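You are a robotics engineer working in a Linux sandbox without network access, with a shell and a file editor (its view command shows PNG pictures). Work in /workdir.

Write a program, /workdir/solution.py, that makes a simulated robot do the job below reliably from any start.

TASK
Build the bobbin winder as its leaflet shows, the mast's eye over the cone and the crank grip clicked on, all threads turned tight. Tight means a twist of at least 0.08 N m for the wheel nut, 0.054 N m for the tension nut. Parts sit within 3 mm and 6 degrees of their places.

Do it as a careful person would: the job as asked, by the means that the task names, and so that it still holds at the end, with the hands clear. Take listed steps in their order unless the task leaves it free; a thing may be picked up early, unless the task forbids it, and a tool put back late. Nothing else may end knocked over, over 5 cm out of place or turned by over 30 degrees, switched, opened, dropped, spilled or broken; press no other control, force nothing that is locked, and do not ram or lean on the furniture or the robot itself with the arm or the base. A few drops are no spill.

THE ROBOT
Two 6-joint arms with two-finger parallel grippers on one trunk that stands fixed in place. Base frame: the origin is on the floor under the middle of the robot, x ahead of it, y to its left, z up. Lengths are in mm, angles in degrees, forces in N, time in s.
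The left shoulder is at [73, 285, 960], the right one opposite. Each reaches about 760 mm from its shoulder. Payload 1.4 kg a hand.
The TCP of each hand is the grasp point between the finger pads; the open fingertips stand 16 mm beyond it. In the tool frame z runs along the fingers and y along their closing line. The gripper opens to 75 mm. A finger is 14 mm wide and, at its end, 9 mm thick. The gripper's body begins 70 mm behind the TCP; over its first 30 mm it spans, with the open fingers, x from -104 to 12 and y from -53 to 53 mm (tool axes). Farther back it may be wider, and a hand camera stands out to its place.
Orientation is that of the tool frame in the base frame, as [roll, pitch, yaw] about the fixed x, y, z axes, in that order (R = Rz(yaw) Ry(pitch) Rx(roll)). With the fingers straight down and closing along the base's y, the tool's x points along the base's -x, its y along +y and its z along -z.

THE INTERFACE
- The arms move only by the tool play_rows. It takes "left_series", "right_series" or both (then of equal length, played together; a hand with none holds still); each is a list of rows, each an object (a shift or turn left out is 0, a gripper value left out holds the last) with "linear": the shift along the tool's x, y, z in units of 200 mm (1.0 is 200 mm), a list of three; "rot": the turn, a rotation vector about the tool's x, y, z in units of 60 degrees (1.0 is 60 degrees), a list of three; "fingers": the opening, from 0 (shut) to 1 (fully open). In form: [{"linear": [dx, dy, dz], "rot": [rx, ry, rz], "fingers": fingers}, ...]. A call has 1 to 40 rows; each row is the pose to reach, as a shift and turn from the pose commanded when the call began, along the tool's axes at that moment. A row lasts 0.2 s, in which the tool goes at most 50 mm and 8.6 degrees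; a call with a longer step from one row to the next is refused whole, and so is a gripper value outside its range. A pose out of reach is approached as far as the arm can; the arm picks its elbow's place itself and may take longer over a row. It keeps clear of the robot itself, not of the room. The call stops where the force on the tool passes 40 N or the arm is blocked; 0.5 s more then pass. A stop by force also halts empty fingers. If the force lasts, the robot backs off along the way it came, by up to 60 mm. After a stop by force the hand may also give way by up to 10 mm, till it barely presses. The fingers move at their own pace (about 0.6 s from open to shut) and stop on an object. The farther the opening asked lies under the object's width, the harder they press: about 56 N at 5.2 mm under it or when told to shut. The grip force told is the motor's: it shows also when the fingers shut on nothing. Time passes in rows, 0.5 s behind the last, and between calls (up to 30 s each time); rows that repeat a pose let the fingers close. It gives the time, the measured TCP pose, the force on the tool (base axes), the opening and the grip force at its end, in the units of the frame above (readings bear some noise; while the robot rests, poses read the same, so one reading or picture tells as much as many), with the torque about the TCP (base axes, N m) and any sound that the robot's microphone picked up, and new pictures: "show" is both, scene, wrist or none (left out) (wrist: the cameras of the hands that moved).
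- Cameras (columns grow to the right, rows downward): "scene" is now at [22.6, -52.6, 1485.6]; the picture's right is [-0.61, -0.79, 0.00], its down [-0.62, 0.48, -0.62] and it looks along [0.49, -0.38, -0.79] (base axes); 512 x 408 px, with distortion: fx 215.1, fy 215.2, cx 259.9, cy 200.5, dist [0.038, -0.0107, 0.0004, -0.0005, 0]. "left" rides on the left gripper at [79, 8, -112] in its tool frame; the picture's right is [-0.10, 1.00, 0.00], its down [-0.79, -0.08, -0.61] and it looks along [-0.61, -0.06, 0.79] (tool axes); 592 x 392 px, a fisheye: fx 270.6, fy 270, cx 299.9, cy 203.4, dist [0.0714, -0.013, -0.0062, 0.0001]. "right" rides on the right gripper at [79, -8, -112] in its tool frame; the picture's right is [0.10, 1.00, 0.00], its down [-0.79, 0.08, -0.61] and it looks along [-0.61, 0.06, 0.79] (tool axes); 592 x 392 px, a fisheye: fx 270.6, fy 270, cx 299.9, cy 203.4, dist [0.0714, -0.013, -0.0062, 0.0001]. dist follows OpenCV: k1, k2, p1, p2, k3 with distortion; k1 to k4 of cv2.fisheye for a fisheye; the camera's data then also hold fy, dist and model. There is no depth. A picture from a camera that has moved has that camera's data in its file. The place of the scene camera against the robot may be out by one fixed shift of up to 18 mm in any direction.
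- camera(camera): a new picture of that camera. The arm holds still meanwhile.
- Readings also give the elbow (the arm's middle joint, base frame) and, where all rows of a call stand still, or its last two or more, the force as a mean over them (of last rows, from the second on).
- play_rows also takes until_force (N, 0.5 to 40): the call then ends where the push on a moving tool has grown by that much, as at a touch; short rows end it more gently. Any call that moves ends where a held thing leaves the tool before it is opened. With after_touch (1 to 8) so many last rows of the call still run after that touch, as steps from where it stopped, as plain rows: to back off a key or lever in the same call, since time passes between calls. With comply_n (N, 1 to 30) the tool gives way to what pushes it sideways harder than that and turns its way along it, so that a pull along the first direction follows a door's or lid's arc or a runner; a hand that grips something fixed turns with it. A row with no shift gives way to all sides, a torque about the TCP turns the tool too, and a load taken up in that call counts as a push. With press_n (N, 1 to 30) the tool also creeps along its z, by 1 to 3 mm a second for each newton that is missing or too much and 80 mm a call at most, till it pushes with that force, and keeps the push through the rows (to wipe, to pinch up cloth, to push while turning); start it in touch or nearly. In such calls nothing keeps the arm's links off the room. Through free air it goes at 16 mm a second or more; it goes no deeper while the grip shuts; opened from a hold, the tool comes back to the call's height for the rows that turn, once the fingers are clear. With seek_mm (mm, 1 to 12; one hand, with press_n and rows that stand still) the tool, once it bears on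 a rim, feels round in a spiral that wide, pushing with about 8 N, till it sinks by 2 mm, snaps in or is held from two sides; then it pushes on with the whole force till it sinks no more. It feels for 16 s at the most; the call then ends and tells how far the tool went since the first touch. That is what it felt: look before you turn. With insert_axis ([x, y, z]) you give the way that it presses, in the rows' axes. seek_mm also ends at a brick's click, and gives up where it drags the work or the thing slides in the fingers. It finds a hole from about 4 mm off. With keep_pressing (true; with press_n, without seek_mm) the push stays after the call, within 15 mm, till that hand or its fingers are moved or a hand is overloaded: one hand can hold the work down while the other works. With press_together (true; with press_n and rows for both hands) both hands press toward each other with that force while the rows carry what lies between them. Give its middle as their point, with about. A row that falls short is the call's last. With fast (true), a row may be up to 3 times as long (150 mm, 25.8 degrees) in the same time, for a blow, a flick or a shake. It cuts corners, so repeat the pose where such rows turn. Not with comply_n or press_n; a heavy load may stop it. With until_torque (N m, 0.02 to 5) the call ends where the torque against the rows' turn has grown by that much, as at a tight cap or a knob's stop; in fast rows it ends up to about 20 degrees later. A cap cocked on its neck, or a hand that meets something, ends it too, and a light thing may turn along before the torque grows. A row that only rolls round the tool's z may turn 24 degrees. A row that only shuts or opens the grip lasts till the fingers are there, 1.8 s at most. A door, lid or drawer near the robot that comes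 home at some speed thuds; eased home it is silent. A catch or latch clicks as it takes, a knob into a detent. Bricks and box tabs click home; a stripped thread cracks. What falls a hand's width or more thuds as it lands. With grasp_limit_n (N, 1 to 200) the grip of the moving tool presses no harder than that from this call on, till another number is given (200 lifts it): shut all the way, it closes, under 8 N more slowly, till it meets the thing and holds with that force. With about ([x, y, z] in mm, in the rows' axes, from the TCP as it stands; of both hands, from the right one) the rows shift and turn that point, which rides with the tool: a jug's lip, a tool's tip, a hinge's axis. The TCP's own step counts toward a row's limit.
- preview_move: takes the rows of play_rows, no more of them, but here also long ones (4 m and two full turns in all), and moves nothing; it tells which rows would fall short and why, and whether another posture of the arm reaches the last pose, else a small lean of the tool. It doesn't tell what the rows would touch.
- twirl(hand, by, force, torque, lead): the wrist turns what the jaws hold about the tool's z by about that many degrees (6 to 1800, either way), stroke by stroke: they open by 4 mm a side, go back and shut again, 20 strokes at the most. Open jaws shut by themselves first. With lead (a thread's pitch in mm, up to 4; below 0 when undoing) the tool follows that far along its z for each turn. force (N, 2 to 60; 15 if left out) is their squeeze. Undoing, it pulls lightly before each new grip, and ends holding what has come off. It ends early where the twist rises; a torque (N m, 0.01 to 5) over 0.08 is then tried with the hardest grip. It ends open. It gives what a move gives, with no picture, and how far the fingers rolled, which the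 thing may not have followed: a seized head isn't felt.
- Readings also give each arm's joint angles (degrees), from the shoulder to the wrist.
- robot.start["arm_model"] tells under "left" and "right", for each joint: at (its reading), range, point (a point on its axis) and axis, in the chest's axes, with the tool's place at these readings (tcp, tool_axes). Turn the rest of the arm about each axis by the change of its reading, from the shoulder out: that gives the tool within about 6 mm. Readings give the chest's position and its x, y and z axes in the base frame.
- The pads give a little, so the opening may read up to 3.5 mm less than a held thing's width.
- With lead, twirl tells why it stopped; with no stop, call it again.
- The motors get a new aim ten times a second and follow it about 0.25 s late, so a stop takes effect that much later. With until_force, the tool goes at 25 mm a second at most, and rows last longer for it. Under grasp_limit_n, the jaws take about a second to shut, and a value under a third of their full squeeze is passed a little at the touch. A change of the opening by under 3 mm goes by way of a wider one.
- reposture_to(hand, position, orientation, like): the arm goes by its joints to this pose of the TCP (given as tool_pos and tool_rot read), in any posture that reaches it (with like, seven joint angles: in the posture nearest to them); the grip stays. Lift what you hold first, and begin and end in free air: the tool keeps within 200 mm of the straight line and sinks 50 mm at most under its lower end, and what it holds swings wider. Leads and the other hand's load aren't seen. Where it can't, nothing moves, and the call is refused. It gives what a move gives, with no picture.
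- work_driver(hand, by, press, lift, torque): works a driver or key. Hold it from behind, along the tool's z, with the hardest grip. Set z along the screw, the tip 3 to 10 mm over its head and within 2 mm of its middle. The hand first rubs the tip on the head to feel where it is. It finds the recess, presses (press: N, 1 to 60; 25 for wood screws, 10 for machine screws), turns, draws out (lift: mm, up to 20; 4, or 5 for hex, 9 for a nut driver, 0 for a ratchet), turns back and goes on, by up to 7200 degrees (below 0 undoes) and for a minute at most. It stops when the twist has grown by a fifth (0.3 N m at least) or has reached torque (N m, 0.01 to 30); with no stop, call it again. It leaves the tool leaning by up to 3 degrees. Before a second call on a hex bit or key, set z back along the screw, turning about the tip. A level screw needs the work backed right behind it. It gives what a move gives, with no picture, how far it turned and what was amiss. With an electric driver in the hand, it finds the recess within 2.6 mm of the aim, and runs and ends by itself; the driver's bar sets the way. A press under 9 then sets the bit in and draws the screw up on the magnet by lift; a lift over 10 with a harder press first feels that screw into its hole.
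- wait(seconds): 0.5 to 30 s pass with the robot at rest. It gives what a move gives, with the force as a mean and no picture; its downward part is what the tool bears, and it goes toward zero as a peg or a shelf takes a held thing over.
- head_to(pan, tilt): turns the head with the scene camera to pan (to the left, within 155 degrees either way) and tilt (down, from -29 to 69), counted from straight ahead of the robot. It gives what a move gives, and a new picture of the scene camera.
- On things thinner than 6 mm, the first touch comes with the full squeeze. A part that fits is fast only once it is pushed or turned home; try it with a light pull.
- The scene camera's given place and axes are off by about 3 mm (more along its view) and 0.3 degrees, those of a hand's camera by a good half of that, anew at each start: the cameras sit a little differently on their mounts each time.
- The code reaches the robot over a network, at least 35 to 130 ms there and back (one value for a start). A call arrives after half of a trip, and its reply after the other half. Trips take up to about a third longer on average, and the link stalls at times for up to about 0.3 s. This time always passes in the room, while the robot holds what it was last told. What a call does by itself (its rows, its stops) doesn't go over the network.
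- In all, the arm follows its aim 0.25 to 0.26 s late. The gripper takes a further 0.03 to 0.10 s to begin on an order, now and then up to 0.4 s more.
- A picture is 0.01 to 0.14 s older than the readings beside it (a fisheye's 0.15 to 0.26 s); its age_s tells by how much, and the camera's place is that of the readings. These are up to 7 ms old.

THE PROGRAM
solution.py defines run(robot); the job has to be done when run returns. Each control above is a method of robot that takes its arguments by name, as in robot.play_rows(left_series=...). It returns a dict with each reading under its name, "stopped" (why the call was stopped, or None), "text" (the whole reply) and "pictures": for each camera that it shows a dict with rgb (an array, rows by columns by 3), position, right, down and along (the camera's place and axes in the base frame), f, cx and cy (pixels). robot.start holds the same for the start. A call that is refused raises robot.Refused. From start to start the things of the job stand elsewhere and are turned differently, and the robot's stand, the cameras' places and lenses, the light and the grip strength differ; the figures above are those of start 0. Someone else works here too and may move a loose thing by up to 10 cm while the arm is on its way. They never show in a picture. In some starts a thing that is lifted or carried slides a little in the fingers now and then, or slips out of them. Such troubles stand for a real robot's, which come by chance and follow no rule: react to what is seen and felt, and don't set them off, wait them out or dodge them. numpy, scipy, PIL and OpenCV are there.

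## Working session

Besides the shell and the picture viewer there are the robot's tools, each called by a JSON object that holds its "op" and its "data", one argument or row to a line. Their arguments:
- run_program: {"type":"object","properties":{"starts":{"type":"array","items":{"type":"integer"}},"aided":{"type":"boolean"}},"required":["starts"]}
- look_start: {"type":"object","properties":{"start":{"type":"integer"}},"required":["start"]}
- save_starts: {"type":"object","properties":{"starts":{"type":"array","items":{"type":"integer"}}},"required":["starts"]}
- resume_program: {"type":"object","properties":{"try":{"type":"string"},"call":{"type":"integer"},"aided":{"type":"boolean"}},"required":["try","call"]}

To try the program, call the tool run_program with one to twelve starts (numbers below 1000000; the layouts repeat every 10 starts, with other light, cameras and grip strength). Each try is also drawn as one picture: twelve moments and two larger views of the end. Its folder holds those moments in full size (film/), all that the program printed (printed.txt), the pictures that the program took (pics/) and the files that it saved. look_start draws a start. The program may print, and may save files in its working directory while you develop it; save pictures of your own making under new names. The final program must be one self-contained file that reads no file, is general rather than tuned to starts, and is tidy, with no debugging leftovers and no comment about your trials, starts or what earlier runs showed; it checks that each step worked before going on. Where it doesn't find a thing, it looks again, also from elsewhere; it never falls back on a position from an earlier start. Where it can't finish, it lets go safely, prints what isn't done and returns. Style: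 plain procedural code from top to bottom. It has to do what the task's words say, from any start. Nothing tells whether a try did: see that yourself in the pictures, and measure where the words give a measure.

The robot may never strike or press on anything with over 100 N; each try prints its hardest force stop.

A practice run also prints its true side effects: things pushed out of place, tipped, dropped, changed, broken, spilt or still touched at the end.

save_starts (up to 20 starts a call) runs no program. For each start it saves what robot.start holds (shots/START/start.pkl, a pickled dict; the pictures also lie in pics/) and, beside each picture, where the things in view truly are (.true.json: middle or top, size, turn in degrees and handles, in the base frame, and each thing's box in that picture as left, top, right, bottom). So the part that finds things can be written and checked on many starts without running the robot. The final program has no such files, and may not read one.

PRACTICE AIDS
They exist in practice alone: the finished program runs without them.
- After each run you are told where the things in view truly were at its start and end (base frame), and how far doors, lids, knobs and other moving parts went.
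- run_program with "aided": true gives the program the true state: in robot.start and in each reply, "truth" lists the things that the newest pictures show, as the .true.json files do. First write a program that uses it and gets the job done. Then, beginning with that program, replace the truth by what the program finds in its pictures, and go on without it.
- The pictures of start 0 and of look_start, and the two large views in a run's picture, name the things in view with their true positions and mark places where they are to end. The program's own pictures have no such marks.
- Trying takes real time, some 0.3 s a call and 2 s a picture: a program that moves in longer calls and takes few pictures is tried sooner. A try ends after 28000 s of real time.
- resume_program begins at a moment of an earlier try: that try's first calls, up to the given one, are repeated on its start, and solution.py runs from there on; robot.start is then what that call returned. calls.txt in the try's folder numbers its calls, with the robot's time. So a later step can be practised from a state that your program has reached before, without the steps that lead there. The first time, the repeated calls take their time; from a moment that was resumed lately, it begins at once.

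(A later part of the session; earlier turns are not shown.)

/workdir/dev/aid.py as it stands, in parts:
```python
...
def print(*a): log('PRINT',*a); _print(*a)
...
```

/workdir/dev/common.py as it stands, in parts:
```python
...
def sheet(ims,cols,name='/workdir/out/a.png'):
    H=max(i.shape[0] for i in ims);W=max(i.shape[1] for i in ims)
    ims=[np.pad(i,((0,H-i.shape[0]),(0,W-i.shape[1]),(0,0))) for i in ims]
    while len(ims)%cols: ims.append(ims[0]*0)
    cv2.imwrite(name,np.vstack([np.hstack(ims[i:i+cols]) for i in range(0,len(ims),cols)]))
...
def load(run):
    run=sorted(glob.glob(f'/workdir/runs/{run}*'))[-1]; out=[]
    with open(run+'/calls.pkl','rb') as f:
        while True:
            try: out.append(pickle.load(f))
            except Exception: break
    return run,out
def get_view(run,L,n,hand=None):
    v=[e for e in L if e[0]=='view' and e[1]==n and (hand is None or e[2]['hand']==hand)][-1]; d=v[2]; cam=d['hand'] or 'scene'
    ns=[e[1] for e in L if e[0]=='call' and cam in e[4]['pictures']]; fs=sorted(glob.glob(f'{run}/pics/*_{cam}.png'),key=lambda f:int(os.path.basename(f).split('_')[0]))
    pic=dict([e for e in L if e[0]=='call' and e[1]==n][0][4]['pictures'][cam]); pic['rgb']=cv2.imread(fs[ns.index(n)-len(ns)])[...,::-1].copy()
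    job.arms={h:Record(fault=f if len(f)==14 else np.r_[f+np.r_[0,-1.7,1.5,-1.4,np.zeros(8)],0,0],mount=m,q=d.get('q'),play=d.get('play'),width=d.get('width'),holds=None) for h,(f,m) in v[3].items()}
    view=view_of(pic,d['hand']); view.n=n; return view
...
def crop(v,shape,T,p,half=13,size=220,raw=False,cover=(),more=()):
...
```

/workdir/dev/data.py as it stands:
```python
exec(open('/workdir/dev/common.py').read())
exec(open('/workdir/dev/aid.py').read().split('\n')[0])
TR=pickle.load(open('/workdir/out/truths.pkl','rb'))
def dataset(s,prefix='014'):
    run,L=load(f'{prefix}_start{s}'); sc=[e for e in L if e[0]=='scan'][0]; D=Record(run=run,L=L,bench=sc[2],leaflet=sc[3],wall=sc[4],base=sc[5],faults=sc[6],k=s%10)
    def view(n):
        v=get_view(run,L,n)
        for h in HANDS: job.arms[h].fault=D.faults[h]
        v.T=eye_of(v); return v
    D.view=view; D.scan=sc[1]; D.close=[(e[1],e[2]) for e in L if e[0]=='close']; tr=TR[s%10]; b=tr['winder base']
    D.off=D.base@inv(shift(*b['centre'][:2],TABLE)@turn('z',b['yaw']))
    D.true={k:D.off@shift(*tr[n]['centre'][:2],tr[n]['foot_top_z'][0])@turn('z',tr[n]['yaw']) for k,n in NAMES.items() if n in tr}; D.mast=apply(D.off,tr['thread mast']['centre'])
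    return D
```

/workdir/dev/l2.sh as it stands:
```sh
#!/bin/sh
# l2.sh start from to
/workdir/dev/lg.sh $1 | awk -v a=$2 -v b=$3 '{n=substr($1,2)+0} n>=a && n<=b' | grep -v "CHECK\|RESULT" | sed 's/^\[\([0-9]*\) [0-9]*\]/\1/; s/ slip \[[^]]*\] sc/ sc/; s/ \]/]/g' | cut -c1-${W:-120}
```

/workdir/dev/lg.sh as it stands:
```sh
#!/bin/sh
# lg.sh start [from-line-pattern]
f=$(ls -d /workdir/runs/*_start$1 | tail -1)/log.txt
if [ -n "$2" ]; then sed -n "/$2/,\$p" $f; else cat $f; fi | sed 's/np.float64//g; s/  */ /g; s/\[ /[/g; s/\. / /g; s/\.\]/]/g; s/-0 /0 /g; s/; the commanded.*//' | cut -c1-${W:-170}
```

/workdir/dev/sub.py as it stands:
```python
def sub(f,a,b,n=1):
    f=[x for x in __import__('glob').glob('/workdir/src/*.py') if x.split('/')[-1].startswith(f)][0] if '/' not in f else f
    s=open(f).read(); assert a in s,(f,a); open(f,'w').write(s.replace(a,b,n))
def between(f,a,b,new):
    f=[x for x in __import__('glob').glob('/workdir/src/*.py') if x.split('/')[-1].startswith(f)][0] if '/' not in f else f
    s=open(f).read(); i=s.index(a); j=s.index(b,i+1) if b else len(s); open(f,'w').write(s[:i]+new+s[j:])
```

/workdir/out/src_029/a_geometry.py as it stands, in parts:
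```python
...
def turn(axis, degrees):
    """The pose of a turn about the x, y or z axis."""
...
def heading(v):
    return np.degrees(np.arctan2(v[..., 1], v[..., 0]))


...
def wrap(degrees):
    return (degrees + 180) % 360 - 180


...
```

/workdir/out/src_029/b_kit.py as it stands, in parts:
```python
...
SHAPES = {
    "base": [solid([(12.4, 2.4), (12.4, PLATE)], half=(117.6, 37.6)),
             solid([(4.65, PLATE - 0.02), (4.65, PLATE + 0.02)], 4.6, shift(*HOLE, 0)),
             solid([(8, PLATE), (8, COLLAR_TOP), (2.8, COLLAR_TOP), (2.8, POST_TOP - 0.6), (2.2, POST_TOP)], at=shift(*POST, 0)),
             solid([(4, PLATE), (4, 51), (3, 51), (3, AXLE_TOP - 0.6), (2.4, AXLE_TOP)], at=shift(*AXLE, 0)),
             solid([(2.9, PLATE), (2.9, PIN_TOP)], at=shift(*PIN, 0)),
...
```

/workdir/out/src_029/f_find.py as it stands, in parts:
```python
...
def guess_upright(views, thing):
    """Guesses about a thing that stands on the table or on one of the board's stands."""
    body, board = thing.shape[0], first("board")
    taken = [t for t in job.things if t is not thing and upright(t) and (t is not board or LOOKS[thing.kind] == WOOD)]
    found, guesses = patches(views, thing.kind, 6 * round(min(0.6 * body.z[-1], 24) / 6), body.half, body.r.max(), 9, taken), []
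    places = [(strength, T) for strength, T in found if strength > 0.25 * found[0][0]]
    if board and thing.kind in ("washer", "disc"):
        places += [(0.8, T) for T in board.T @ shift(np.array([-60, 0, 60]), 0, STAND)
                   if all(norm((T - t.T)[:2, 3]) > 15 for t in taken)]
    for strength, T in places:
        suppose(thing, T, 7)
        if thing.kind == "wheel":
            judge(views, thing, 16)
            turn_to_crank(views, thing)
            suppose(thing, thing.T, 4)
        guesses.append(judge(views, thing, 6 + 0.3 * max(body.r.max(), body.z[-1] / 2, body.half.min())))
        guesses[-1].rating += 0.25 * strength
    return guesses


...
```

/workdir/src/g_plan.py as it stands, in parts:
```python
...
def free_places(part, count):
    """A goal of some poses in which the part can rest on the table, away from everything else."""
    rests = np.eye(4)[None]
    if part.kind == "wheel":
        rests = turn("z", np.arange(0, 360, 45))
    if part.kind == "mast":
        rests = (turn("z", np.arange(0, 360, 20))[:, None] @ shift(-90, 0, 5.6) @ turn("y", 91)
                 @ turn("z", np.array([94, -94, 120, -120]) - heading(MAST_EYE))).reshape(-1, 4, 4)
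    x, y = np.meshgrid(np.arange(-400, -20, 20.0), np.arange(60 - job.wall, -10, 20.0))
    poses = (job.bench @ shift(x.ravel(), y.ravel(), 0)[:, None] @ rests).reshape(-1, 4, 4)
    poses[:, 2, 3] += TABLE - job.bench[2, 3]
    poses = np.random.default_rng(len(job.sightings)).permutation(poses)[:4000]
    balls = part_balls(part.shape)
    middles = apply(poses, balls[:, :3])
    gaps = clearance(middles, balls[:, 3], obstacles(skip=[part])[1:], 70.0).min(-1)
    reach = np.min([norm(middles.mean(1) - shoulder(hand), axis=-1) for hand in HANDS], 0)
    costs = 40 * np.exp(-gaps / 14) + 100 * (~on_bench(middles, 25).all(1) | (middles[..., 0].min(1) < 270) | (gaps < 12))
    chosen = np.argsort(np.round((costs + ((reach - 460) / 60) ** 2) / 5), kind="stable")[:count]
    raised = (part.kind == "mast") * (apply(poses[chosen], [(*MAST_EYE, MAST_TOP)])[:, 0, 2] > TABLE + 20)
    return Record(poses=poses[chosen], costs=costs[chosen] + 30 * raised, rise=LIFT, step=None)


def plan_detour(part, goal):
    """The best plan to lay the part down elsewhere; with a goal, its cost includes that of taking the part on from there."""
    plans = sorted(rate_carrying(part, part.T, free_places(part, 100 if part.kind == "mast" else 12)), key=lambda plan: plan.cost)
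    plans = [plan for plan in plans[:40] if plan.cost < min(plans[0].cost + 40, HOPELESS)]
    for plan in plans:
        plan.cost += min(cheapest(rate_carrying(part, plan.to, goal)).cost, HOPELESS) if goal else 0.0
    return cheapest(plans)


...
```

```bash
cd /workdir; head -30 runs/030_start119/log.txt | cut -c1-150; cat dev/pics.py | head -40; cat dev/common.py; cat dev/findtest.py | head -50
```

```text
[65 117] left [ 1.1 -1.4  1.4 -1.6 -2.  -1.5 -0.3  0.2  0.3  1.4  0.1  0.5  0.2 -0.6] 10
[65 117] right [ 0.  -1.5  1.3 -2.4  1.6  0.3 -0.1  0.1 -0.3  0.   0.4  2.  -0.3 -0.7] 7
[65 117] base off [ 0.    0.    0.56 -0.52 -6.85  0.  ] wall 590.0
[65 117]  find wheel True 8 [-0.3 -0.1 -0.   0. ]
[65 117]  find cone True 8 [ 0.1 -0.2  0.5  0. ]
[68 138]  find board True 9 [-325.4 -172.7  -54.    90. ]
[92 217]  find block False 15 
[92 217]  find rod False 15 
[92 217]  find washer True 15 [-1.6 -0.6 -0.6  0. ]
[92 217]  find disc True 15 [-1.5 -0.3 -0.6  0. ]
[92 217]  find disc True 15 [-1.6 -0.3 -0.4  0. ]
[92 217]  find seat True 15 [-1.  -0.7 -0.   0. ]
[92 217]  find crank grip True 15 [-0.8  0.2 -0.   0. ]
[92 217]  find bobbin True 15 [-0.6  0.2  0.   0. ]
[92 217]  find tension nut True 15 [-0.9 -1.  -0.   0. ]
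[92 217]  find tyre True 15 [-1.2 -0.7 -0.5  0. ]
[92 217]  find wheel nut True 15 [-1.6 -0.3 -0.5  0. ]
[97 253]  find mast True 16 [-0.4 -1.8 -2.1 90. ]
[97 253]  find spindle True 16 [-1.3  0.3 -0.4  0. ]
[97 253]  find spring True 16 [ 0.3 -0.4  0.   0. ]
[97 253] CHECKPOINT survey
[97 253] STEP rod 0
[97 253]  FIND AGAIN rod
[98 266]   takeover moved [-0.  -0.5  1.  -0.6  0.   0. ] 13.4
[123 318]   takeover moved [-0.  -0.2  0.5 -0.4  0.   0. ] 7.2
[139 372]  find block False 12 
[139 372]  find rod False 12 
[139 372] PRINT Trying the rod again: the rod was not found
[145 381] STEP rod 1
[145 381]  FIND AGAIN rod
# pics.py run:n,n ... : raw pictures with the last held fit
exec(open('/workdir/dev/common.py').read())
ims=[]; sc=float(os.environ.get('SC',1))
for arg in sys.argv[1:]:
    r,ns=arg.split(':'); run,L=load(r); allv=[e[1] for e in L if e[0]=='view']
    for n in map(int,ns.split(',')):
        n=min(allv,key=lambda m:abs(m-n)); v=get_view(run,L,n); im=canvas(v,sc,.8); txt=''
        fs=[e for e in L if e[0]=='fit' and e[1]==n and isinstance(e[2],str)]; best={}
        for e in fs:
            if e[2] not in best or e[5]>=best[e[2]][5]: best[e[2]]=e
        for (k,e),col in zip(best.items(),[(0,255,0),(0,0,255),(255,255,0),(255,0,255)]*5):
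            v.T=e[7]; txt+=f' {k} {e[5]:.2f}/{e[6]}'
            if not os.environ.get('RAW'): draw(im,v,SHAPES[k],e[4],sc,col,e[8],9)
        ims.append(label(im[::-1,::-1] if os.environ.get('FLIP') else im,f'{r[-2:]}:{n}{txt}'))
sheet(ims,int(os.environ.get('COLS',3)))
import sys,glob,pickle,time,os
for f in sorted(glob.glob('/workdir/src/*.py')): exec(compile(open(f).read(),f,'exec'),globals())
np.set_printoptions(precision=2,suppress=True,linewidth=200)
def canvas(view,sc=2,g=.7):
    im=cv2.resize(view.rgb[...,::-1],None,fx=sc,fy=sc,interpolation=cv2.INTER_CUBIC); return (255*(im/255.)**g).astype(np.uint8)
def dots(im,uv,sc,col=(0,255,0),r=12):
    for p in np.reshape(uv,(-1,2)):
        if abs(p).max()<2000: cv2.circle(im,tuple(np.round(((p+.5)*sc-.5)*16).astype(int)),r,col,-1,cv2.LINE_AA,4)
def draw(im,view,shape,T,sc,col=(0,255,0),cover=(),r=12): dots(im,visible_edges(view,shape,T,cover)[1],sc,col,r)
def sheet(ims,cols,name='/workdir/out/a.png'):
    H=max(i.shape[0] for i in ims);W=max(i.shape[1] for i in ims)
    ims=[np.pad(i,((0,H-i.shape[0]),(0,W-i.shape[1]),(0,0))) for i in ims]
    while len(ims)%cols: ims.append(ims[0]*0)
    cv2.imwrite(name,np.vstack([np.hstack(ims[i:i+cols]) for i in range(0,len(ims),cols)]))
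def label(im,t,at=(3,14),col=(0,255,255)):
    im=np.ascontiguousarray(im); cv2.putText(im,str(t),tuple(map(int,at)),0,.45,col,1,cv2.LINE_AA); return im
def load(run):
    run=sorted(glob.glob(f'/workdir/runs/{run}*'))[-1]; out=[]
    with open(run+'/calls.pkl','rb') as f:
        while True:
            try: out.append(pickle.load(f))
            except Exception: break
    return run,out
def get_view(run,L,n,hand=None):
    v=[e for e in L if e[0]=='view' and e[1]==n and (hand is None or e[2]['hand']==hand)][-1]; d=v[2]; cam=d['hand'] or 'scene'
    ns=[e[1] for e in L if e[0]=='call' and cam in e[4]['pictures']]; fs=sorted(glob.glob(f'{run}/pics/*_{cam}.png'),key=lambda f:int(os.path.basename(f).split('_')[0]))
    pic=dict([e for e in L if e[0]=='call' and e[1]==n][0][4]['pictures'][cam]); pic['rgb']=cv2.imread(fs[ns.index(n)-len(ns)])[...,::-1].copy()
    job.arms={h:Record(fault=f if len(f)==14 else np.r_[f+np.r_[0,-1.7,1.5,-1.4,np.zeros(8)],0,0],mount=m,q=d.get('q'),play=d.get('play'),width=d.get('width'),holds=None) for h,(f,m) in v[3].items()}
    view=view_of(pic,d['hand']); view.n=n; return view
def reading(r,h): return pose(Rotation.from_euler('xyz',r[h+'_tool_rot'],degrees=True).as_matrix(),r[h+'_tool_pos'])
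def crop(v,shape,T,p,half=13,size=220,raw=False,cover=(),more=()):
    c=pixels(v,apply(T,p)); d=norm(apply(T,p)-v.T[:3,3]); hp=half*270/d; sc=size/2/hp
    M=np.array([[sc,0,size/2-sc*c[0]],[0,sc,size/2-sc*c[1]]]); im=cv2.warpAffine(v.rgb[...,::-1],M,(size,size),flags=cv2.INTER_CUBIC).astype(float)
    lo,hi=np.percentile(im,[1,98]); im=(255*np.clip((im-lo*.6)/(hi-lo*.6+1),0,1)**.8).astype(np.uint8)
    if not raw:
        for (sh,TT,cv),col in zip([(shape,T,cover)]+list(more),[(0,0,255),(0,255,0),(255,255,0),(255,0,255)]*9):
            for u in visible_edges(v,sh,TT,cv)[1]:
                if abs(M@np.r_[u,1]).max()<2000: cv2.circle(im,tuple(np.round((M@np.r_[u,1])*16).astype(int)),13,col,-1,cv2.LINE_AA,4)
    return im[::-1,::-1].copy()
def dimfit(make,P,free,items,spread,iters=4,prior=1.5):
    """items: records with view,T,cover. Gauss-Newton on the shape's numbers with poses free."""
    from scipy.spatial import cKDTree
    P=dict(P); P0=dict(P)
    for it in range(iters):
        H=np.eye(len(free))/prior**2; g=np.array([(P0[k]-P[k])/prior**2 for k in free]); sc=[]
        for m in items:
            v=m.view; T0=getattr(m,'T0',m.T); f=fit_edges(v,lambda at:visible_edges(v,make(P),at,m.cover),m.T,spread,(3,2,2),T0); m.T=f.T; m.score=f.score; sc.append(f.score)
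            E,uv,nn=visible_edges(v,make(P),m.T,m.cover)
            if len(E)<10: continue
            reach=3 if it<iters-2 else 2
            off,con=nearest_edges(v.rgb.astype(np.float32),uv,nn,reach); w=np.clip(con/.06,0,1)**2/(1+(off/(.3*reach+.2))**2)**2*E[:,9]
            moved=project(v,apply(inv(v.T)@m.T,E[:,:3]+.05*np.eye(3)[:,None])); sl=np.sum((moved-uv)*nn,-1).T/.05
            Jp=np.column_stack([np.radians(np.cross(E[:,:3],sl)),sl]); Jd=[]
            for k in free:
                E2=outline(v,make({**P,k:P[k]+.05}),m.T); d,i=cKDTree(np.c_[E2[:,:3],E2[:,6:9]*2]).query(np.c_[E[:,:3],E[:,6:9]*2]); dd=E2[i,:3]-E[:,:3]; dd-=np.sum(dd*E[:,3:6],1,keepdims=True)*E[:,3:6]
                Jd.append(np.where(norm(dd,axis=1)<.08,np.sum(dd*sl,1)/.05,0))
            Jd=np.array(Jd).T; A=Jp.T@(Jp*w[:,None])+np.diag(1/np.square(spread)); B=Jp.T@(Jd*w[:,None])
            H+=Jd.T@(Jd*w[:,None])-B.T@np.linalg.solve(A,B); g+=Jd.T@(w*off)-B.T@np.linalg.solve(A,Jp.T@(w*off)-step_of(inv(T0)@m.T)/np.square(spread))
        st=np.linalg.solve(H,g)
        for k,s in zip(free,st): P[k]+=float(np.clip(1.3*s,-1,1))
    print('score',np.round(np.mean(sc),3),len(items),{k:(round(P[k],2),round(float(s),2)) for k,s in zip(free,np.sqrt(np.diag(inv(H))))})
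    return P
def plot(series,W=330,H=330,title=''):
    im=np.full((H,W,3),255,np.uint8); P=np.vstack([np.c_[x,y] for x,y in series]); lo,hi=P.min(0),P.max(0); hi=np.maximum(hi,lo+1e-6)
    f=lambda p:np.c_[20+(p[:,0]-lo[0])/(hi[0]-lo[0])*(W-30),H-20-(p[:,1]-lo[1])/(hi[1]-lo[1])*(H-40)].astype(np.int32)
    for v in (0,):
        cv2.polylines(im,[f(np.array([[lo[0],v],[hi[0],v]])),f(np.array([[v,lo[1]],[v,hi[1]]]))],False,(200,200,200))
    for (x,y),c in zip(series,[(200,0,0),(0,0,200),(0,150,0),(150,0,150),(0,130,200)]*5):
        u=f(np.c_[x,y]); cv2.polylines(im,[u],False,c,1,cv2.LINE_AA)
        for p in u: cv2.circle(im,tuple(map(int,p)),2,c,-1)
    return label(im,f'{title} x {lo[0]:.1f}..{hi[0]:.1f} y {lo[1]:.2f}..{hi[1]:.2f}',col=(0,0,0))
exec(open('/workdir/dev/data.py').read())
state={}
for s in map(int,sys.argv[1:] or range(30,40)):
    t0=time.time(); D=dataset(s); job.bench,job.leaflet,job.wall=D.bench,D.leaflet,600; job.things=[]; job.base=new_thing('base',D.base)
    views=[v for v in map(D.view,D.scan[-6:]+D.scan[:1]+D.scan[6:7]) if not np.isnan(v.T).any()]; wall=find_wall(views,D.bench)
    w,d,d2=D.true['washer'],D.true['disc'],D.true['disc2']; D.true['board']=shift(*((w+d+d2)/3)[:2,3],TABLE); D.true['block']=shift(0,0,-6)@D.true['rod']@shift(25,0,0); txt=''
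    for kind in ("wheel", "cone", "board", "block", "rod", "washer", "disc", "disc", "seat", "crank grip", "bobbin","tension nut", "tyre", "wheel nut", "mast", "spindle", "spring"):
        th=new_thing(kind); g=guesses_about(views,th)
        if not g: txt+=f' {kind}:NONE'; continue
        th.T,th.doubt=g[0].T,g[0].doubt
        if kind=='mast': err=norm(apply(th.T,(-29,-20.5,79))-D.mast)
        else: err=min(norm((T-th.T)[:2,3]) for k,T in D.true.items() if k.rstrip('2')==kind)
        if kind=='wheel': txt+=f' crank {wrap(heading((inv(D.true[kind])@th.T)[:3,0])-270):.0f}'
        second=max([x.rating for x in g if norm((x.T-th.T)[:3,3])>15],default=0)
        if err>7 or (g[0].rating-second<.2 and kind!='disc') or g[0].rating<.8: txt+=f' {kind}:{g[0].rating:.2f}/{second:.2f} e{err:.0f}'
        if err>15 and kind in D.true: th.T=D.true[kind]
    print(s,f'{time.time()-t0:.0f}s',wall,txt); state[s]=(job.things,job.bench,job.leaflet,wall,{h:(a.fault,a.mount) for h,a in job.arms.items()})
pickle.dump(state,open(f'out/state{sys.argv[1] if sys.argv[1:] else ""}.pkl','wb'))
```

```bash
cd /workdir; cat src/e_room.py
```

```text
# ------------------------------------------------------------------ the room

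LEAFLET_WIDTH, LEAFLET_LEAN = 416.0, 20.0
LEAFLET = [solid([(0.1, 0), (0.1, 312)], at=turn("y", LEAFLET_LEAN) @ shift(1.5, 0, 0), half=(1.5, LEAFLET_WIDTH / 2))]
TRUNK = [(box((-250, -400, 800), (165, 400, 855)), 8.0)] + [
    (solid([(55, -110), (55, 40)], at=shift(*shoulder(hand))), 8.0) for hand in HANDS]


def flat_map(view, frame, xs, ys):
    """The picture laid on a grid in the frame's xy plane, as log colours; NaN where it shows nothing."""
    x, y = np.meshgrid(xs, ys, indexing="ij")
    uv = pixels(view, apply(frame, np.stack([x, y, 0 * x], -1)))
    return np.where(shown(view, uv)[..., None], np.log(sample(view.rgb, uv).astype(np.float32) + 10), np.nan)


def band(grey, rows, columns):
    """For each cell, the mean over a rectangle that is given relative to it."""
    mean = cv2.blur(grey, (columns[1] - columns[0], rows[1] - rows[0]))
    return np.roll(mean, (-(rows[0] + rows[1]) // 2, -(columns[0] + columns[1]) // 2), (0, 1))


def best_place(view, centre, yaws, reach, rate, z=0.0):
    """The level pose round centre that rate likes best; rate gets a grey map with cells of 4 mm."""
    grid, best = np.arange(-reach - 300, reach + 300, 4.0), (-np.inf, None)
    for yaw in yaws:
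        frame = shift(centre[0], centre[1], TABLE) @ turn("z", yaw)
        grey = flat_map(view, frame @ shift(0, 0, z), grid, grid).mean(2)
        scores = rate(np.nan_to_num(grey, nan=np.nanmedian(grey)).astype(np.float32))[75:-75, 75:-75]
        i, j = np.unravel_index(np.argmax(scores), scores.shape)
        if scores[i, j] > best[0]:
            best = scores[i, j], frame @ shift(grid[i + 75], grid[j + 75], 0)
    return best


def rate_base(grey):
    """A dark, even plate of 260 x 100 mm with something lighter on all sides."""
    inside = np.maximum.reduce([band(grey, (a, a + 15), (-10, 10)) for a in (-30, -15, 0, 15)])
    sides = [band(grey, (a, a + 28), c) for a in (-28, 0) for c in ((-19, -15), (15, 19))]
    sides += [band(grey, r, (-10, 10)) for r in ((-39, -35), (35, 39))]
    steps = np.minimum(np.array(sides) - inside, 0.5)
    return steps.mean(0) + steps.min(0)


def rate_leaflet(grey):
    """The light foot of the leaflet, with the darker table before it."""
    steps = [band(grey, (0, 3), (c, c + 26)) - band(grey, (-3, 0), (c, c + 26)) for c in range(-52, 52, 26)]
    return np.minimum(steps, 0.7).mean(0)


def centre_leaflet(view, leaflet):
    """Shifts the leaflet along its foot to where its two sides show."""
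    ys, half = np.arange(-340, 340, 2.0), int(LEAFLET_WIDTH / 4)
    grey = flat_map(view, leaflet @ turn("y", LEAFLET_LEAN - 90), np.arange(10, 150, 4.0), ys).mean(2)
    rise = np.clip(np.nan_to_num(grey[:, 4:] - grey[:, :-4]), -0.5, 0.5).sum(0)
    return leaflet @ shift(0, ys[half + 2:][np.argmax(rise[:-2 * half] - rise[2 * half:])], 0)


def find_tape(view):
    """The bench's frame: on the rightmost yellow tape, with x along it and away from the robot."""
    ys, found = np.arange(-700, 500, 3.0), []
    for yaw in np.arange(-85, 85, 1.0):
        r, g, b = np.moveaxis(flat_map(view, turn("z", yaw) @ shift(0, 0, TABLE), np.arange(200, 900, 8.0), ys), 2, 0)
        yellow = np.nan_to_num(g - b - abs(r - g))
        ridge = np.clip(yellow - np.maximum(np.roll(yellow, 5, 1), np.roll(yellow, -5, 1)), -0.02, 0.25).mean(0)
        found += [(score, yaw, y) for score, y in zip(np.convolve(ridge, [0.25, 0.5, 0.25], "same"), ys) if score > 0.02]
    score, yaw, y = max(found, default=(0, 0, 0))
    score, yaw, y = max([f for f in found if f[0] > 0.6 * score and f[2] < y - 300] or [(score, yaw, y)])
    return score, turn("z", yaw) @ shift(0, y, TABLE)


def find_bench(view):
    """The poses of the bench (level with the leaflet's foot), the leaflet and the base, or None."""
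    tape_score, bench = find_tape(view)
    yaw = heading(bench[:3, 0])
    leaflet_score, leaflet = max((best_place(view, apply(bench, (x, -250, 0)), yaw + np.arange(-7, 8), 100, rate_leaflet)
                                  for x in (550, 700, 850)), key=lambda found: found[0])
    leaflet = centre_leaflet(view, leaflet)
    bench = bench @ shift((inv(bench) @ leaflet)[0, 3], 0, 0)
    _, base = best_place(view, apply(bench, (-170, -220, 0)), range(0, 180, 5), 140, rate_base, 15)
    base_score, base = best_place(view, base[:3, 3], heading(base[:3, 0]) + np.arange(-4, 5), 16, rate_base, 15)
    return (bench, leaflet, base) if tape_score > 0.04 and leaflet_score > 0.3 and base_score > 0.25 else None


def find_wall(views, bench):
    """How far right of the tape the table meets the side wall."""
    ys, steps = np.arange(-650, -550, 2.0), 0
    for view in views:
        grey = flat_map(view, bench, np.arange(-380, 120, 5.0), ys).mean(2)
        steps = steps + np.clip(np.nan_to_num(np.roll(grey, 3, 1) - np.roll(grey, -3, 1)), -0.3, 0.3).sum(0)
    return -ys[4:-4][np.argmax(np.convolve(steps, np.ones(5), "same")[4:-4])]


def set_room(bench, leaflet, wall, doubt):
    """Notes the fixed obstacles, each with a padding for the doubt about its place."""
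    job.bench, job.leaflet, job.wall = bench, leaflet, wall
    other_leaflet = [solid([(0.1, 0), (0.1, 312)], at=turn("y", LEAFLET_LEAN) @ shift(1.5, 380, 0), half=(1.5, 300))]
    job.room = [(box((-400, -1200, 700), (1500, 1200, TABLE)), 0.0), *TRUNK,
                (placed([box((-1500, -wall - 200, -100), (900, -wall, 900))], bench)[0], doubt),
                (placed(LEAFLET, leaflet)[0], doubt), (placed(other_leaflet, bench)[0], 22.0)]


def sight_gaps(eyes, target, slabs):
    """How narrowly the line from each eye to the target passes the obstacles."""
    share = np.linspace(0.1, 0.88, 20)[:, None]
    return clearance(eyes[..., None, :] + share * (target - eyes[..., None, :]), np.zeros(20), slabs, 15.0).min(-1)


def viewpoints(hand, target, distances):
    """Free tool poses from which the hand's camera shows the target above the fingers."""
    distance, tilt, yaw = (a.ravel() for a in np.meshgrid(distances, range(-30, 50, 10), range(-60, 61, 15)))
    middle = apply(job.arms[hand].mount, unit(np.array([0, -0.38, 1])) * distance[:, None])
    tools = shift(*target) @ pointing(heading(target - shoulder(hand)) + yaw, tilt) @ pose(place=-middle)
    tools = tools[gaps_at(hand, tools, 75, obstacles(hand, parked=True), load_of(hand)).min(-1) > 25]
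    return tools[sight_gaps((tools @ mount(hand))[:, :3, 3], target, slabs_of(TRUNK)) > 0] if len(tools) else tools


def rate_views(hand, target, distance, before, skip, steepness):
    """Viewpoints and their costs: best from this distance, this steeply, and not as in the pictures before."""
    tools = viewpoints(hand, target, distance * np.array([1, 1.2, 1.5, 1.9]))
    if not len(tools):
        return tools, np.zeros(0)
    eyes = (tools @ mount(hand))[:, :3, 3]
    away = unit(eyes - target)
    cost = norm(eyes - target, axis=1) / distance + 1.2 * abs(steepness - away[:, 2]) + (joints_for(hand, tools)[:, 5] / 130) ** 2
    cost += np.maximum(10 - sight_gaps(eyes, target, obstacles(skip=skip, room=False)), 0) / 8
    for view in before:
        cost += np.maximum(0.7 - norm(away - unit(view.T[:3, 3] - target), axis=1), 0) * 2
    return tools, cost + job.rng.uniform(0, 0.15 * job.attempt, len(cost))


def look_at(target, distance, hands=HANDS, before=(), skip=(), steepness=1.0):
    """A picture of the target from the hand that sees it best."""
    options = [(cost + 0.15 * is_parked(hand), hand, T) for hand in hands
               for T, cost in zip(*rate_views(hand, target, distance, before, skip, steepness))]
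    if not options:
        raise Trouble("no hand can look at that place")
    _, hand, T = min(options, key=lambda option: option[0])
    travel(hand, T, None if job.arms[hand].holds else 75)
    return look(hand)


def scan_bench():
    """Pictures that cover the bench between the leaflet, the wall and the other kit."""
    targets = [apply(job.bench, (x, y, 10)) for y, xs in zip(np.linspace(30, 110 - job.wall, 3), [(-130, -320), (-320, -130), (-70, -300)])
               for x in xs]
    return [look_at(target, 270) for target in targets]


def others(thing, near, reach=260):
    """The solids of the other things round a place."""
    return [s for t in job.things if t is not thing and t.T is not None and norm(where(t)[:2, 3] - near[:2]) < reach
            for s in placed(t.shape, where(t))]


def sight_base(view, search=0.0, keep=True):
    """Fits the base in a picture, widening the search as needed, and keeps a good fit for the calibration."""
    base, cover = job.base, others(job.base, job.base.T[:3, 3])
    found = fit(view, base.shape, base.T, (0.6, 0.6, 0.6, 3, 3, 2), 0, cover)
    if search > 0 or found.score < 0.55 and found.count > 70:
        guesses = ([np.eye(4)] if not search else turn("z", np.arange(-24, 25, 3)) if search > 60 else
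                   [turn("z", a) @ shift(0, 0, z) for a in (-6, -3, 0, 3, 6) for z in (-12, 0, 12)])
        again = fit(view, base.shape, base.T, (3, 3, 4, 30, 30, 12), search or 8, cover if search < 60 else (), guesses)
        found = again if again.score > found.score + 0.02 else found
    found.good = found.score > 0.5 and found.count > 70
    if found.good and keep:
        remember(found, base)
    return found


def where(thing):
    for hand, arm in job.arms.items():
        if arm.holds is thing:
            return tool(hand) @ thing.in_hand
    return thing.T


def calibrate_arm(hand):
    """Looks at the base from several sides; gives the pictures."""
    spots, views, been = viewpoints(hand, job.base.T[:3, 3], (230, 300, 380, 470)), [], []
    if not len(spots):
        return views
    distance = norm(spots[:, :3, 3] - job.base.T[:3, 3], axis=1)
    distance, joints = distance + job.rng.uniform(0, 60 * job.attempt, len(spots)), joints_for(hand, spots)
    been.append(np.argmin(abs(distance - 220) + 3 * abs(joints[:, 5]) + abs(lean(spots) - 170)))
    for _ in range(5):
        been.append(np.argmax(norm(joints[:, None] - joints[been], axis=2).min(1) - 0.15 * distance))
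    for spot in spots[been[:1] + sorted(been[1:], key=lambda i: joints[i, 5])]:
        travel(hand, spot, 75)
        view = look(hand)
        fingers = fit_fingers(view)
        if fingers.score > 0.45:
            remember(fingers)
        known = sum(s.hand == hand and s.site is job.base for s in job.sightings)
        if not any(s.site for s in job.sightings):
            job.base.T = max((job.base.T @ turn("z", a) for a in (0, 180)),
                             key=lambda T: fit(view, job.base.shape, T, (3, 3, 4, 30, 30, 10), 45).score)
        sight_base(view, 45 if known < 2 else 20)
        calibrate()
        views.append(view)
    return views


def new_thing(kind, T=None):
    thing = Record(kind=kind, shape=SHAPES[kind], T=T, doubt=None, seat=None, done=False, turning=None, missed=[])
    job.things.append(thing)
    return thing


def wake(robot):
    """Takes over the robot's start readings and draws both arms back."""
    vars(job).clear()
    vars(job).update(robot=robot, things=[], sightings=[], heard=[], room=TRUNK, unknown=[], attempt=0, rng=np.random.default_rng(0), arms={
        hand: Record(q=None, aim=None, play=0.0, fault=USUAL_FAULT, holds=None) for hand in HANDS})
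    note_readings(robot.start)
    for hand, arm in job.arms.items():
        arm.mount = inv(arm.aim) @ camera_pose(robot.start["pictures"][hand])
    for hand in HANDS:
        take_over(hand)
    for hand in HANDS:
        slide(hand, parking(hand), 25)


def survey_room():
    """Finds the bench and the base with the head camera, then calibrates both arms on the base."""
    first, job.things, job.sightings = job.robot.start["head pan, tilt"][0], [], []
    for pan, tilt in ((first, 55), (first - 20, 50), (first + 20, 50), (0, 45)):
        scene = view_of(call("head_to", pan=pan, tilt=tilt)["pictures"]["scene"])
        found = find_bench(scene)
        if found:
            break
    else:
        raise Trouble("the bench and the winder's base were not found")
    bench, leaflet, base = found
    wall = find_wall([scene], bench)
    set_room(bench, leaflet, wall, 25.0)
    job.base, views = new_thing("base", base), []
    job.unknown = [(placed([box((-430, -wall, 0), (0, 150, 80))], bench)[0], 0.0)]
    for hand in sorted(HANDS, key=lambda h: norm(shoulder(h) - base[:3, 3])):
        views += calibrate_arm(hand)[:1]
    for view in scan_bench():
        sight_base(view, 20)
        views.append(view)
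    calibrate()
    for view in views:
        view.T = eye_of(view)
    offset = shift(*(job.base.T - base)[:3, 3])
    set_room(offset @ bench, offset @ leaflet, find_wall(views, offset @ bench), 7.0)
    return views
```

```bash
cd /workdir; SC=0.9 COLS=3 python dev/pics.py 030_start119:71,75,79,83,88,92
```

```text
(no output)
```

View /workdir/out/a.png

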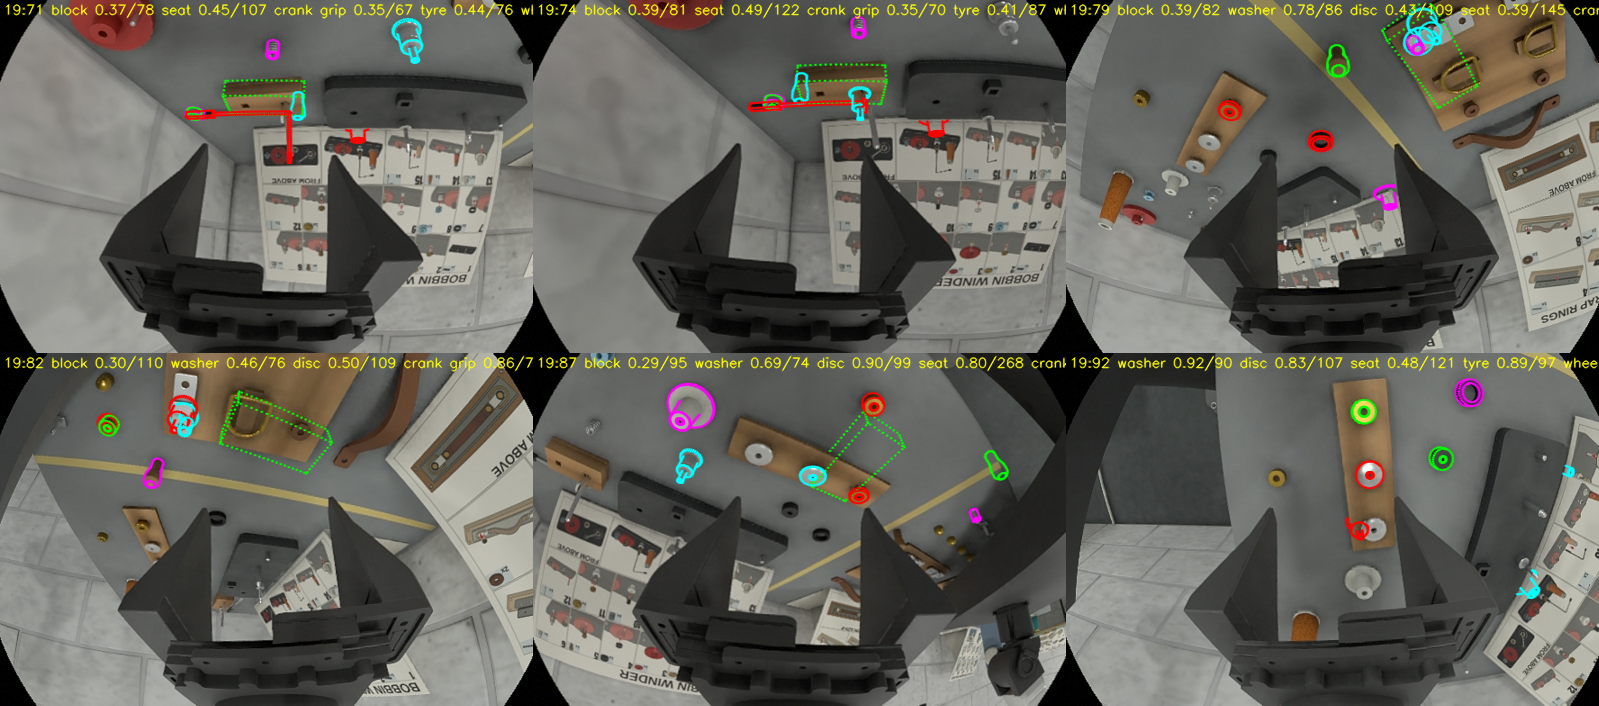

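```bash
cd /workdir; cat > /tmp/z.py <<'EOF'
exec(open('/workdir/dev/common.py').read())
run,L=load('030_start119'); ims=[]
fs=[e for e in L if e[0]=='fit' and e[2]=='block']
good=[e for e in fs if e[1]>190]
b=max(good,key=lambda e:e[5]); print('good',b[1],b[5],b[4][:3,3],heading(b[4][:3,0]))
for e in fs:
    if norm((e[4]-b[4])[:2,3])<40 and e[1]<100: print(e[1],round(e[5],2),e[6],(e[3]-b[4])[:3,3].round(0),round(wrap(2*(heading(e[3][:3,0])-heading(b[4][:3,0])))/2),(e[4]-b[4])[:3,3].round(0),round(wrap(2*(heading(e[4][:3,0])-heading(b[4][:3,0])))/2))
for n in (71,74,b[1]):
    v=get_view(run,L,n); e=max([e for e in fs if e[1]==n],key=lambda e:e[5]); v.T=e[7]
    ims.append(crop(v,SHAPES['block'],e[4],(0,0,10),70,450,more=[(SHAPES['block'],b[4],())]))
sheet(ims,3)
EOF
python /tmp/z.py | awk '!s[$0]++' | head -40
```

```text
good 246 0.8085570775555624 [691.51   7.41 740.25] 135.6809269571617
60 0.39 101 [-11.   3.  -0.] -19 [-2.  3. -0.] -19
65 0.37 72 [-11.   3.  -0.] -19 [-3.  3.  1.] -18
57 0.4 70 [-11.   3.  -0.] -19 [-2.  5.  1.] -19
60 0.29 89 [ 39. -24.  -0.] 60 [ 33. -17.  -1.] 60
65 0.31 63 [ 39. -24.  -0.] 60 [ 32. -15.  -0.] 60
60 0.38 101 [-9.  2. -0.] -19 [-2.  3. -0.] -18
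71 0.37 78 [-9.  2. -0.] -19 [0. 1. 1.] -19
65 0.41 72 [-9.  2. -0.] -19 [ 1. -1.  1.] -19
60 0.28 89 [ 40. -25.  -0.] 53 [ 35. -16.  -1.] 54
60 0.35 102 [-8.  0. -0.] -12 [ 0.  2. -0.] -11
74 0.39 81 [-8.  0. -0.] -12 [2. 3. 0.] -10
71 0.36 78 [-8.  0. -0.] -12 [1. 3. 1.] -10
60 0.36 102 [-9. -1. -0.] -12 [-0.  2.  0.] -11
74 0.37 81 [-9. -1. -0.] -12 [1. 2. 1.] -9
71 0.37 78 [-9. -1. -0.] -12 [1. 3. 1.] -11
```

```bash
cd /workdir; cat > /tmp/e.py <<'EOF'
exec(open('dev/sub.py').read())
sub('f','''    if board and thing.kind in ("washer", "disc"):
''','''    if body.half.any():
        places = [(strength, T @ turn("z", yaw)) for strength, T in places[:4] for yaw in (0, -8, 8, -16, 16)]
    if board and thing.kind in ("washer", "disc"):
''')
sub('g','''    rests = np.eye(4)[None]
    if part.kind == "wheel":
        rests = turn("z", np.arange(0, 360, 45))
''','''    rests = turn("z", np.arange(0, 360, 20))
''')
sub('g','''        rests = (turn("z", np.arange(0, 360, 20))[:, None] @ shift''','''        rests = (rests[:, None] @ shift''')
sub('g','free_places(part, 100 if part.kind == "mast" else 12))','free_places(part, 100))')
EOF
python /tmp/e.py; sed -n '/STEP mast 0/,/STEP mast 1/p' runs/030_start116/log.txt | cut -c1-150; SC=0.9 COLS=3 python dev/pics.py 030_start116:373,377,383,386,389,428
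```

```text
[364 865] STEP mast 0
[364 865]  turning [ 0. 32. 39. 32.]
[368 880]   takeover moved [ 0.1  0.1 -0.4  0.4 -0.1 -0.1] 0.9
[373 887]  inspect mast True [ 2.2  2.5  0.2 92. ]
[373 887]  DRAG mast right 7 [-75.  27.   0.] lean 55 from [ 639. -186.  745.]
[374 895]   takeover moved [-0.1  0.2 -0.5  0.4  0.1  0. ] 7.4
[387 920]   takeover moved [ 0.   0.1  0.4 -0.1  0.  -0. ] 0.9
[389 924]  inspect mast False [53.8 32.3 -1.5 92. ]
[389 924]  FIND AGAIN mast
[396 939]   takeover moved [ 0.1 -0.3  0.4 -0.2 -0.1  0.2] 3.5
[400 947]  find mast True 3 [-29.4 114.5 -15.5  92. ]
[400 947]  detour mast 108
[400 947]  pick mast right tilt -52 at [-46. -33. 155.]
[405 977]   see mast pick 0.37 0.94 [-1.   2.4 -0.7]
[405 977] PRINT Trying the mast again: the mast isn't where it was
[413 991] STEP mast 1
```

View /workdir/out/a.png

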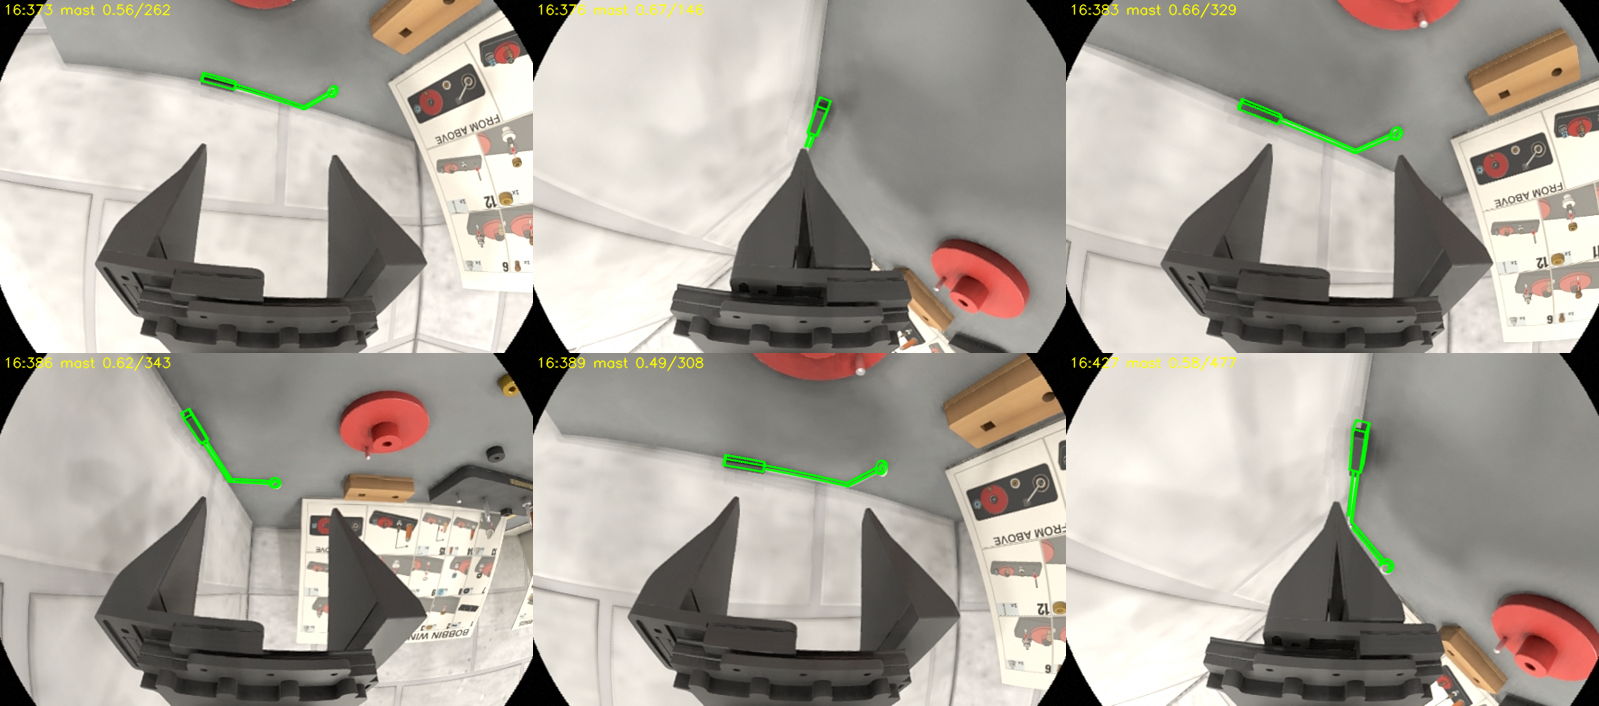

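```bash
cd /workdir; W=140 dev/l2.sh 116 481 552 | head -90; for s in 112 117; do echo == $s; grep -E "STEP|PRINT|END|DRAG|detour|turning| pick mast|laid|FIND|seated|RESULT|work yaw|TEXT" runs/030_start$s/log.txt | sed -n '/STEP mast/,$p' | cut -c1-170; done
```

```text
481 picked w 2.0 sc 0.72 slip [-0.8 0.6 -1.1 -0.4 -1 0] err [-0.8 1.7 -0.2 92]
481 work yaw -0.0 stroke 0.0 tilt 55
484 near [2.4 0.8 15.1] true [1.6 1.2 15.3 2] sc 0.67 0.65
486 near [0.6 -0.4 4.8] true [-0.2 -0.6 5.9 3] sc 0.63 0.59
487 in? False [-0.4 -0.3 -1.6]
488 touch [0.9 -1.4 0.2] true [1 -1.7 -0.1 3] sc 0.63 0.52
489 rub [-0.3 0.4] 2.0 [-0.5 1.9 0.2]
489 in? False [-0.5 1.9 0.2]
490 rub [0 -0.8] 2.7 [-0.4 -0.5 0.4]
490 in? False [-0.4 -0.5 0.4]
490 withdraw
495 near [3.3 0.7 13.3] true [0.4 1.4 14.3 3] sc 0.67 0.63
497 in? False [-0.4 0.9 -1.1]
498 touch [-1.7 1.2 0] true [-2.7 0.6 -0.2 4] sc 0.6 0.55
499 rub [0 0.1] 2.2 [-0.1 1.7 0.4]
499 in? False [-0.1 1.7 0.4]
500 rub [0.1 -0.9] 2.9 [-0.5 -0.1 0.4]
500 in? False [-0.5 -0.1 0.4]
500 withdraw
505 near [-1.3 0.8 13.9] true [-1.2 -0.5 15.3 2] sc 0.69 0.65
507 in? False [0.5 0.2 -1.5]
508 touch [0.1 -1.1 -0.3] true [0.5 -1.8 0.8 4] sc 0.63 0.54
509 rub [0 0.4] 2.4 [-0.7 1.2 -0.2]
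509 in? False [-0.7 1.2 -0.2]
510 rub [0.4 -0.3] 3.1 [1.6 0.6 -0.3]
510 in? False [1.6 0.6 -0.3]
510 withdraw
515 near [1 0.4 14.3] true [0 1.8 16.8 5] sc 0.65 0.65
517 in? False [-0.2 1 -1.9]
518 touch [-0.5 2 -0.5] true [-1.4 3.7 1.2 6] sc 0.61 0.51
519 rub [0.1 0] 2.6 [-0.8 0.5 -0.6]
519 in? False [-0.8 0.5 -0.6]
520 rub [0.6 -0.3] 3.3 [0 1.6 -0.7]
520 in? False [0 1.6 -0.7]
520 withdraw
525 near [0.2 2.7 14.4] true [1.5 0.7 16.8 4] sc 0.59 0.64
528 push 4 [-0.8 -2.1 -2.4]
528 in? False [-0.8 -2.1 -2.4]
529 touch [-0.6 -1.4 -1.6] true [0.8 -4.4 0.9 5] sc 0.56 0.6
530 rub [0.2 0.2] 2.8 [-1.7 2.7 -1]
530 in? False [-1.7 2.7 -1]
531 rub [1.2 -1.4] 3.5 [1.4 -1 -0.9]
531 in? False [1.4 -1 -0.9]
531 withdraw
536 near [1.2 -0.6 15.9] true [-1.6 2.1 15 1] sc 0.71 0.63
538 in? False [0.4 1.2 0.8]
539 touch [1 -0.1 1.2] true [-1.1 2.8 0 1] sc 0.72 0.61
540 rub [0 0.2] 3.0 [-0.9 2.9 1.4]
540 in? False [-0.9 2.9 1.4]
541 rub [0.6 -1.5] 3.7 [0.2 -4.4 -5.5]
541 in? True [0.2 -4.4 -5.5]
544 push 4 [-0.4 -0.5 -23.4]
545 touch [-0.3 1 -25.4] true [0.2 -0.2 -23.8 1] sc 0.65 0.66
545 lowered True
552 seated True 2 seen [0 0.2 0.3] true [-0.1 -0.3 -0.1 2]
552 eye True -0.49
552 END cpu 272.34
== 112
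[184 376] STEP mast 0
[184 376]  turning [ 0. 31. 74. 30.]
[195 401]  detour mast 66
[195 401]  pick mast right tilt 43 at [ 4. -5. 86.]
[216 460]  laid mast [521. -46. 746.] err [-2.4 -3.5  0.9 92. ]
[225 476]  detour mast 63
[225 476]  pick mast right tilt -23 at [ 4. -8. 82.]
[237 528]  work yaw 90.0 stroke 0.0 tilt 70
[259 580]  seated True 2 seen [-0.4  0.1  0.3] true [-0.5 -0.3  0.1  2. ]
[259 580] RESULT mast False cpu 209
[264 593] STEP mast 1
[264 593]  pick mast left tilt 54 at [ 7.  0. 85.]
[272 610]  work yaw -0.0 stroke 0.0 tilt 55
[291 654]  seated True 2 seen [-0.1  0.  -0.4] true [-0.5 -0.6 -0.3  2. ]
[291 654] RESULT mast True cpu 230
[291 654] END cpu 229.62
== 117
[161 320] STEP mast 0
[161 320]  turning [ 0. 30. 33. 32.]
[170 342]  detour mast 61
[170 342]  pick mast right tilt 16 at [ 4. -7. 54.]
[189 395]  laid mast [ 294. -301.  746.] err [ 1.6  0.4  0.9 92. ]
[198 408]  detour mast 59
[198 408]  pick mast right tilt -30 at [ 4. -7. 84.]
[208 448]  work yaw 180.0 stroke 0.0 tilt 61
[240 547]  seated True 2 seen [-0.1 -0.1 -0. ] true [-0.6  0.3  0.6  1. ]
[240 547] RESULT mast False cpu 195
[243 553] STEP mast 1
[243 553]  pick mast right tilt -4 at [  1.   0. 112.]
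[253 575]  work yaw -0.0 stroke 0.0 tilt -5
[270 614]  seated True 2 seen [-0.4  0.1  0.1] true [-0.4  0.  -0.6  2. ]
[270 614] RESULT mast True cpu 214
[270 614] END cpu 213.61
```

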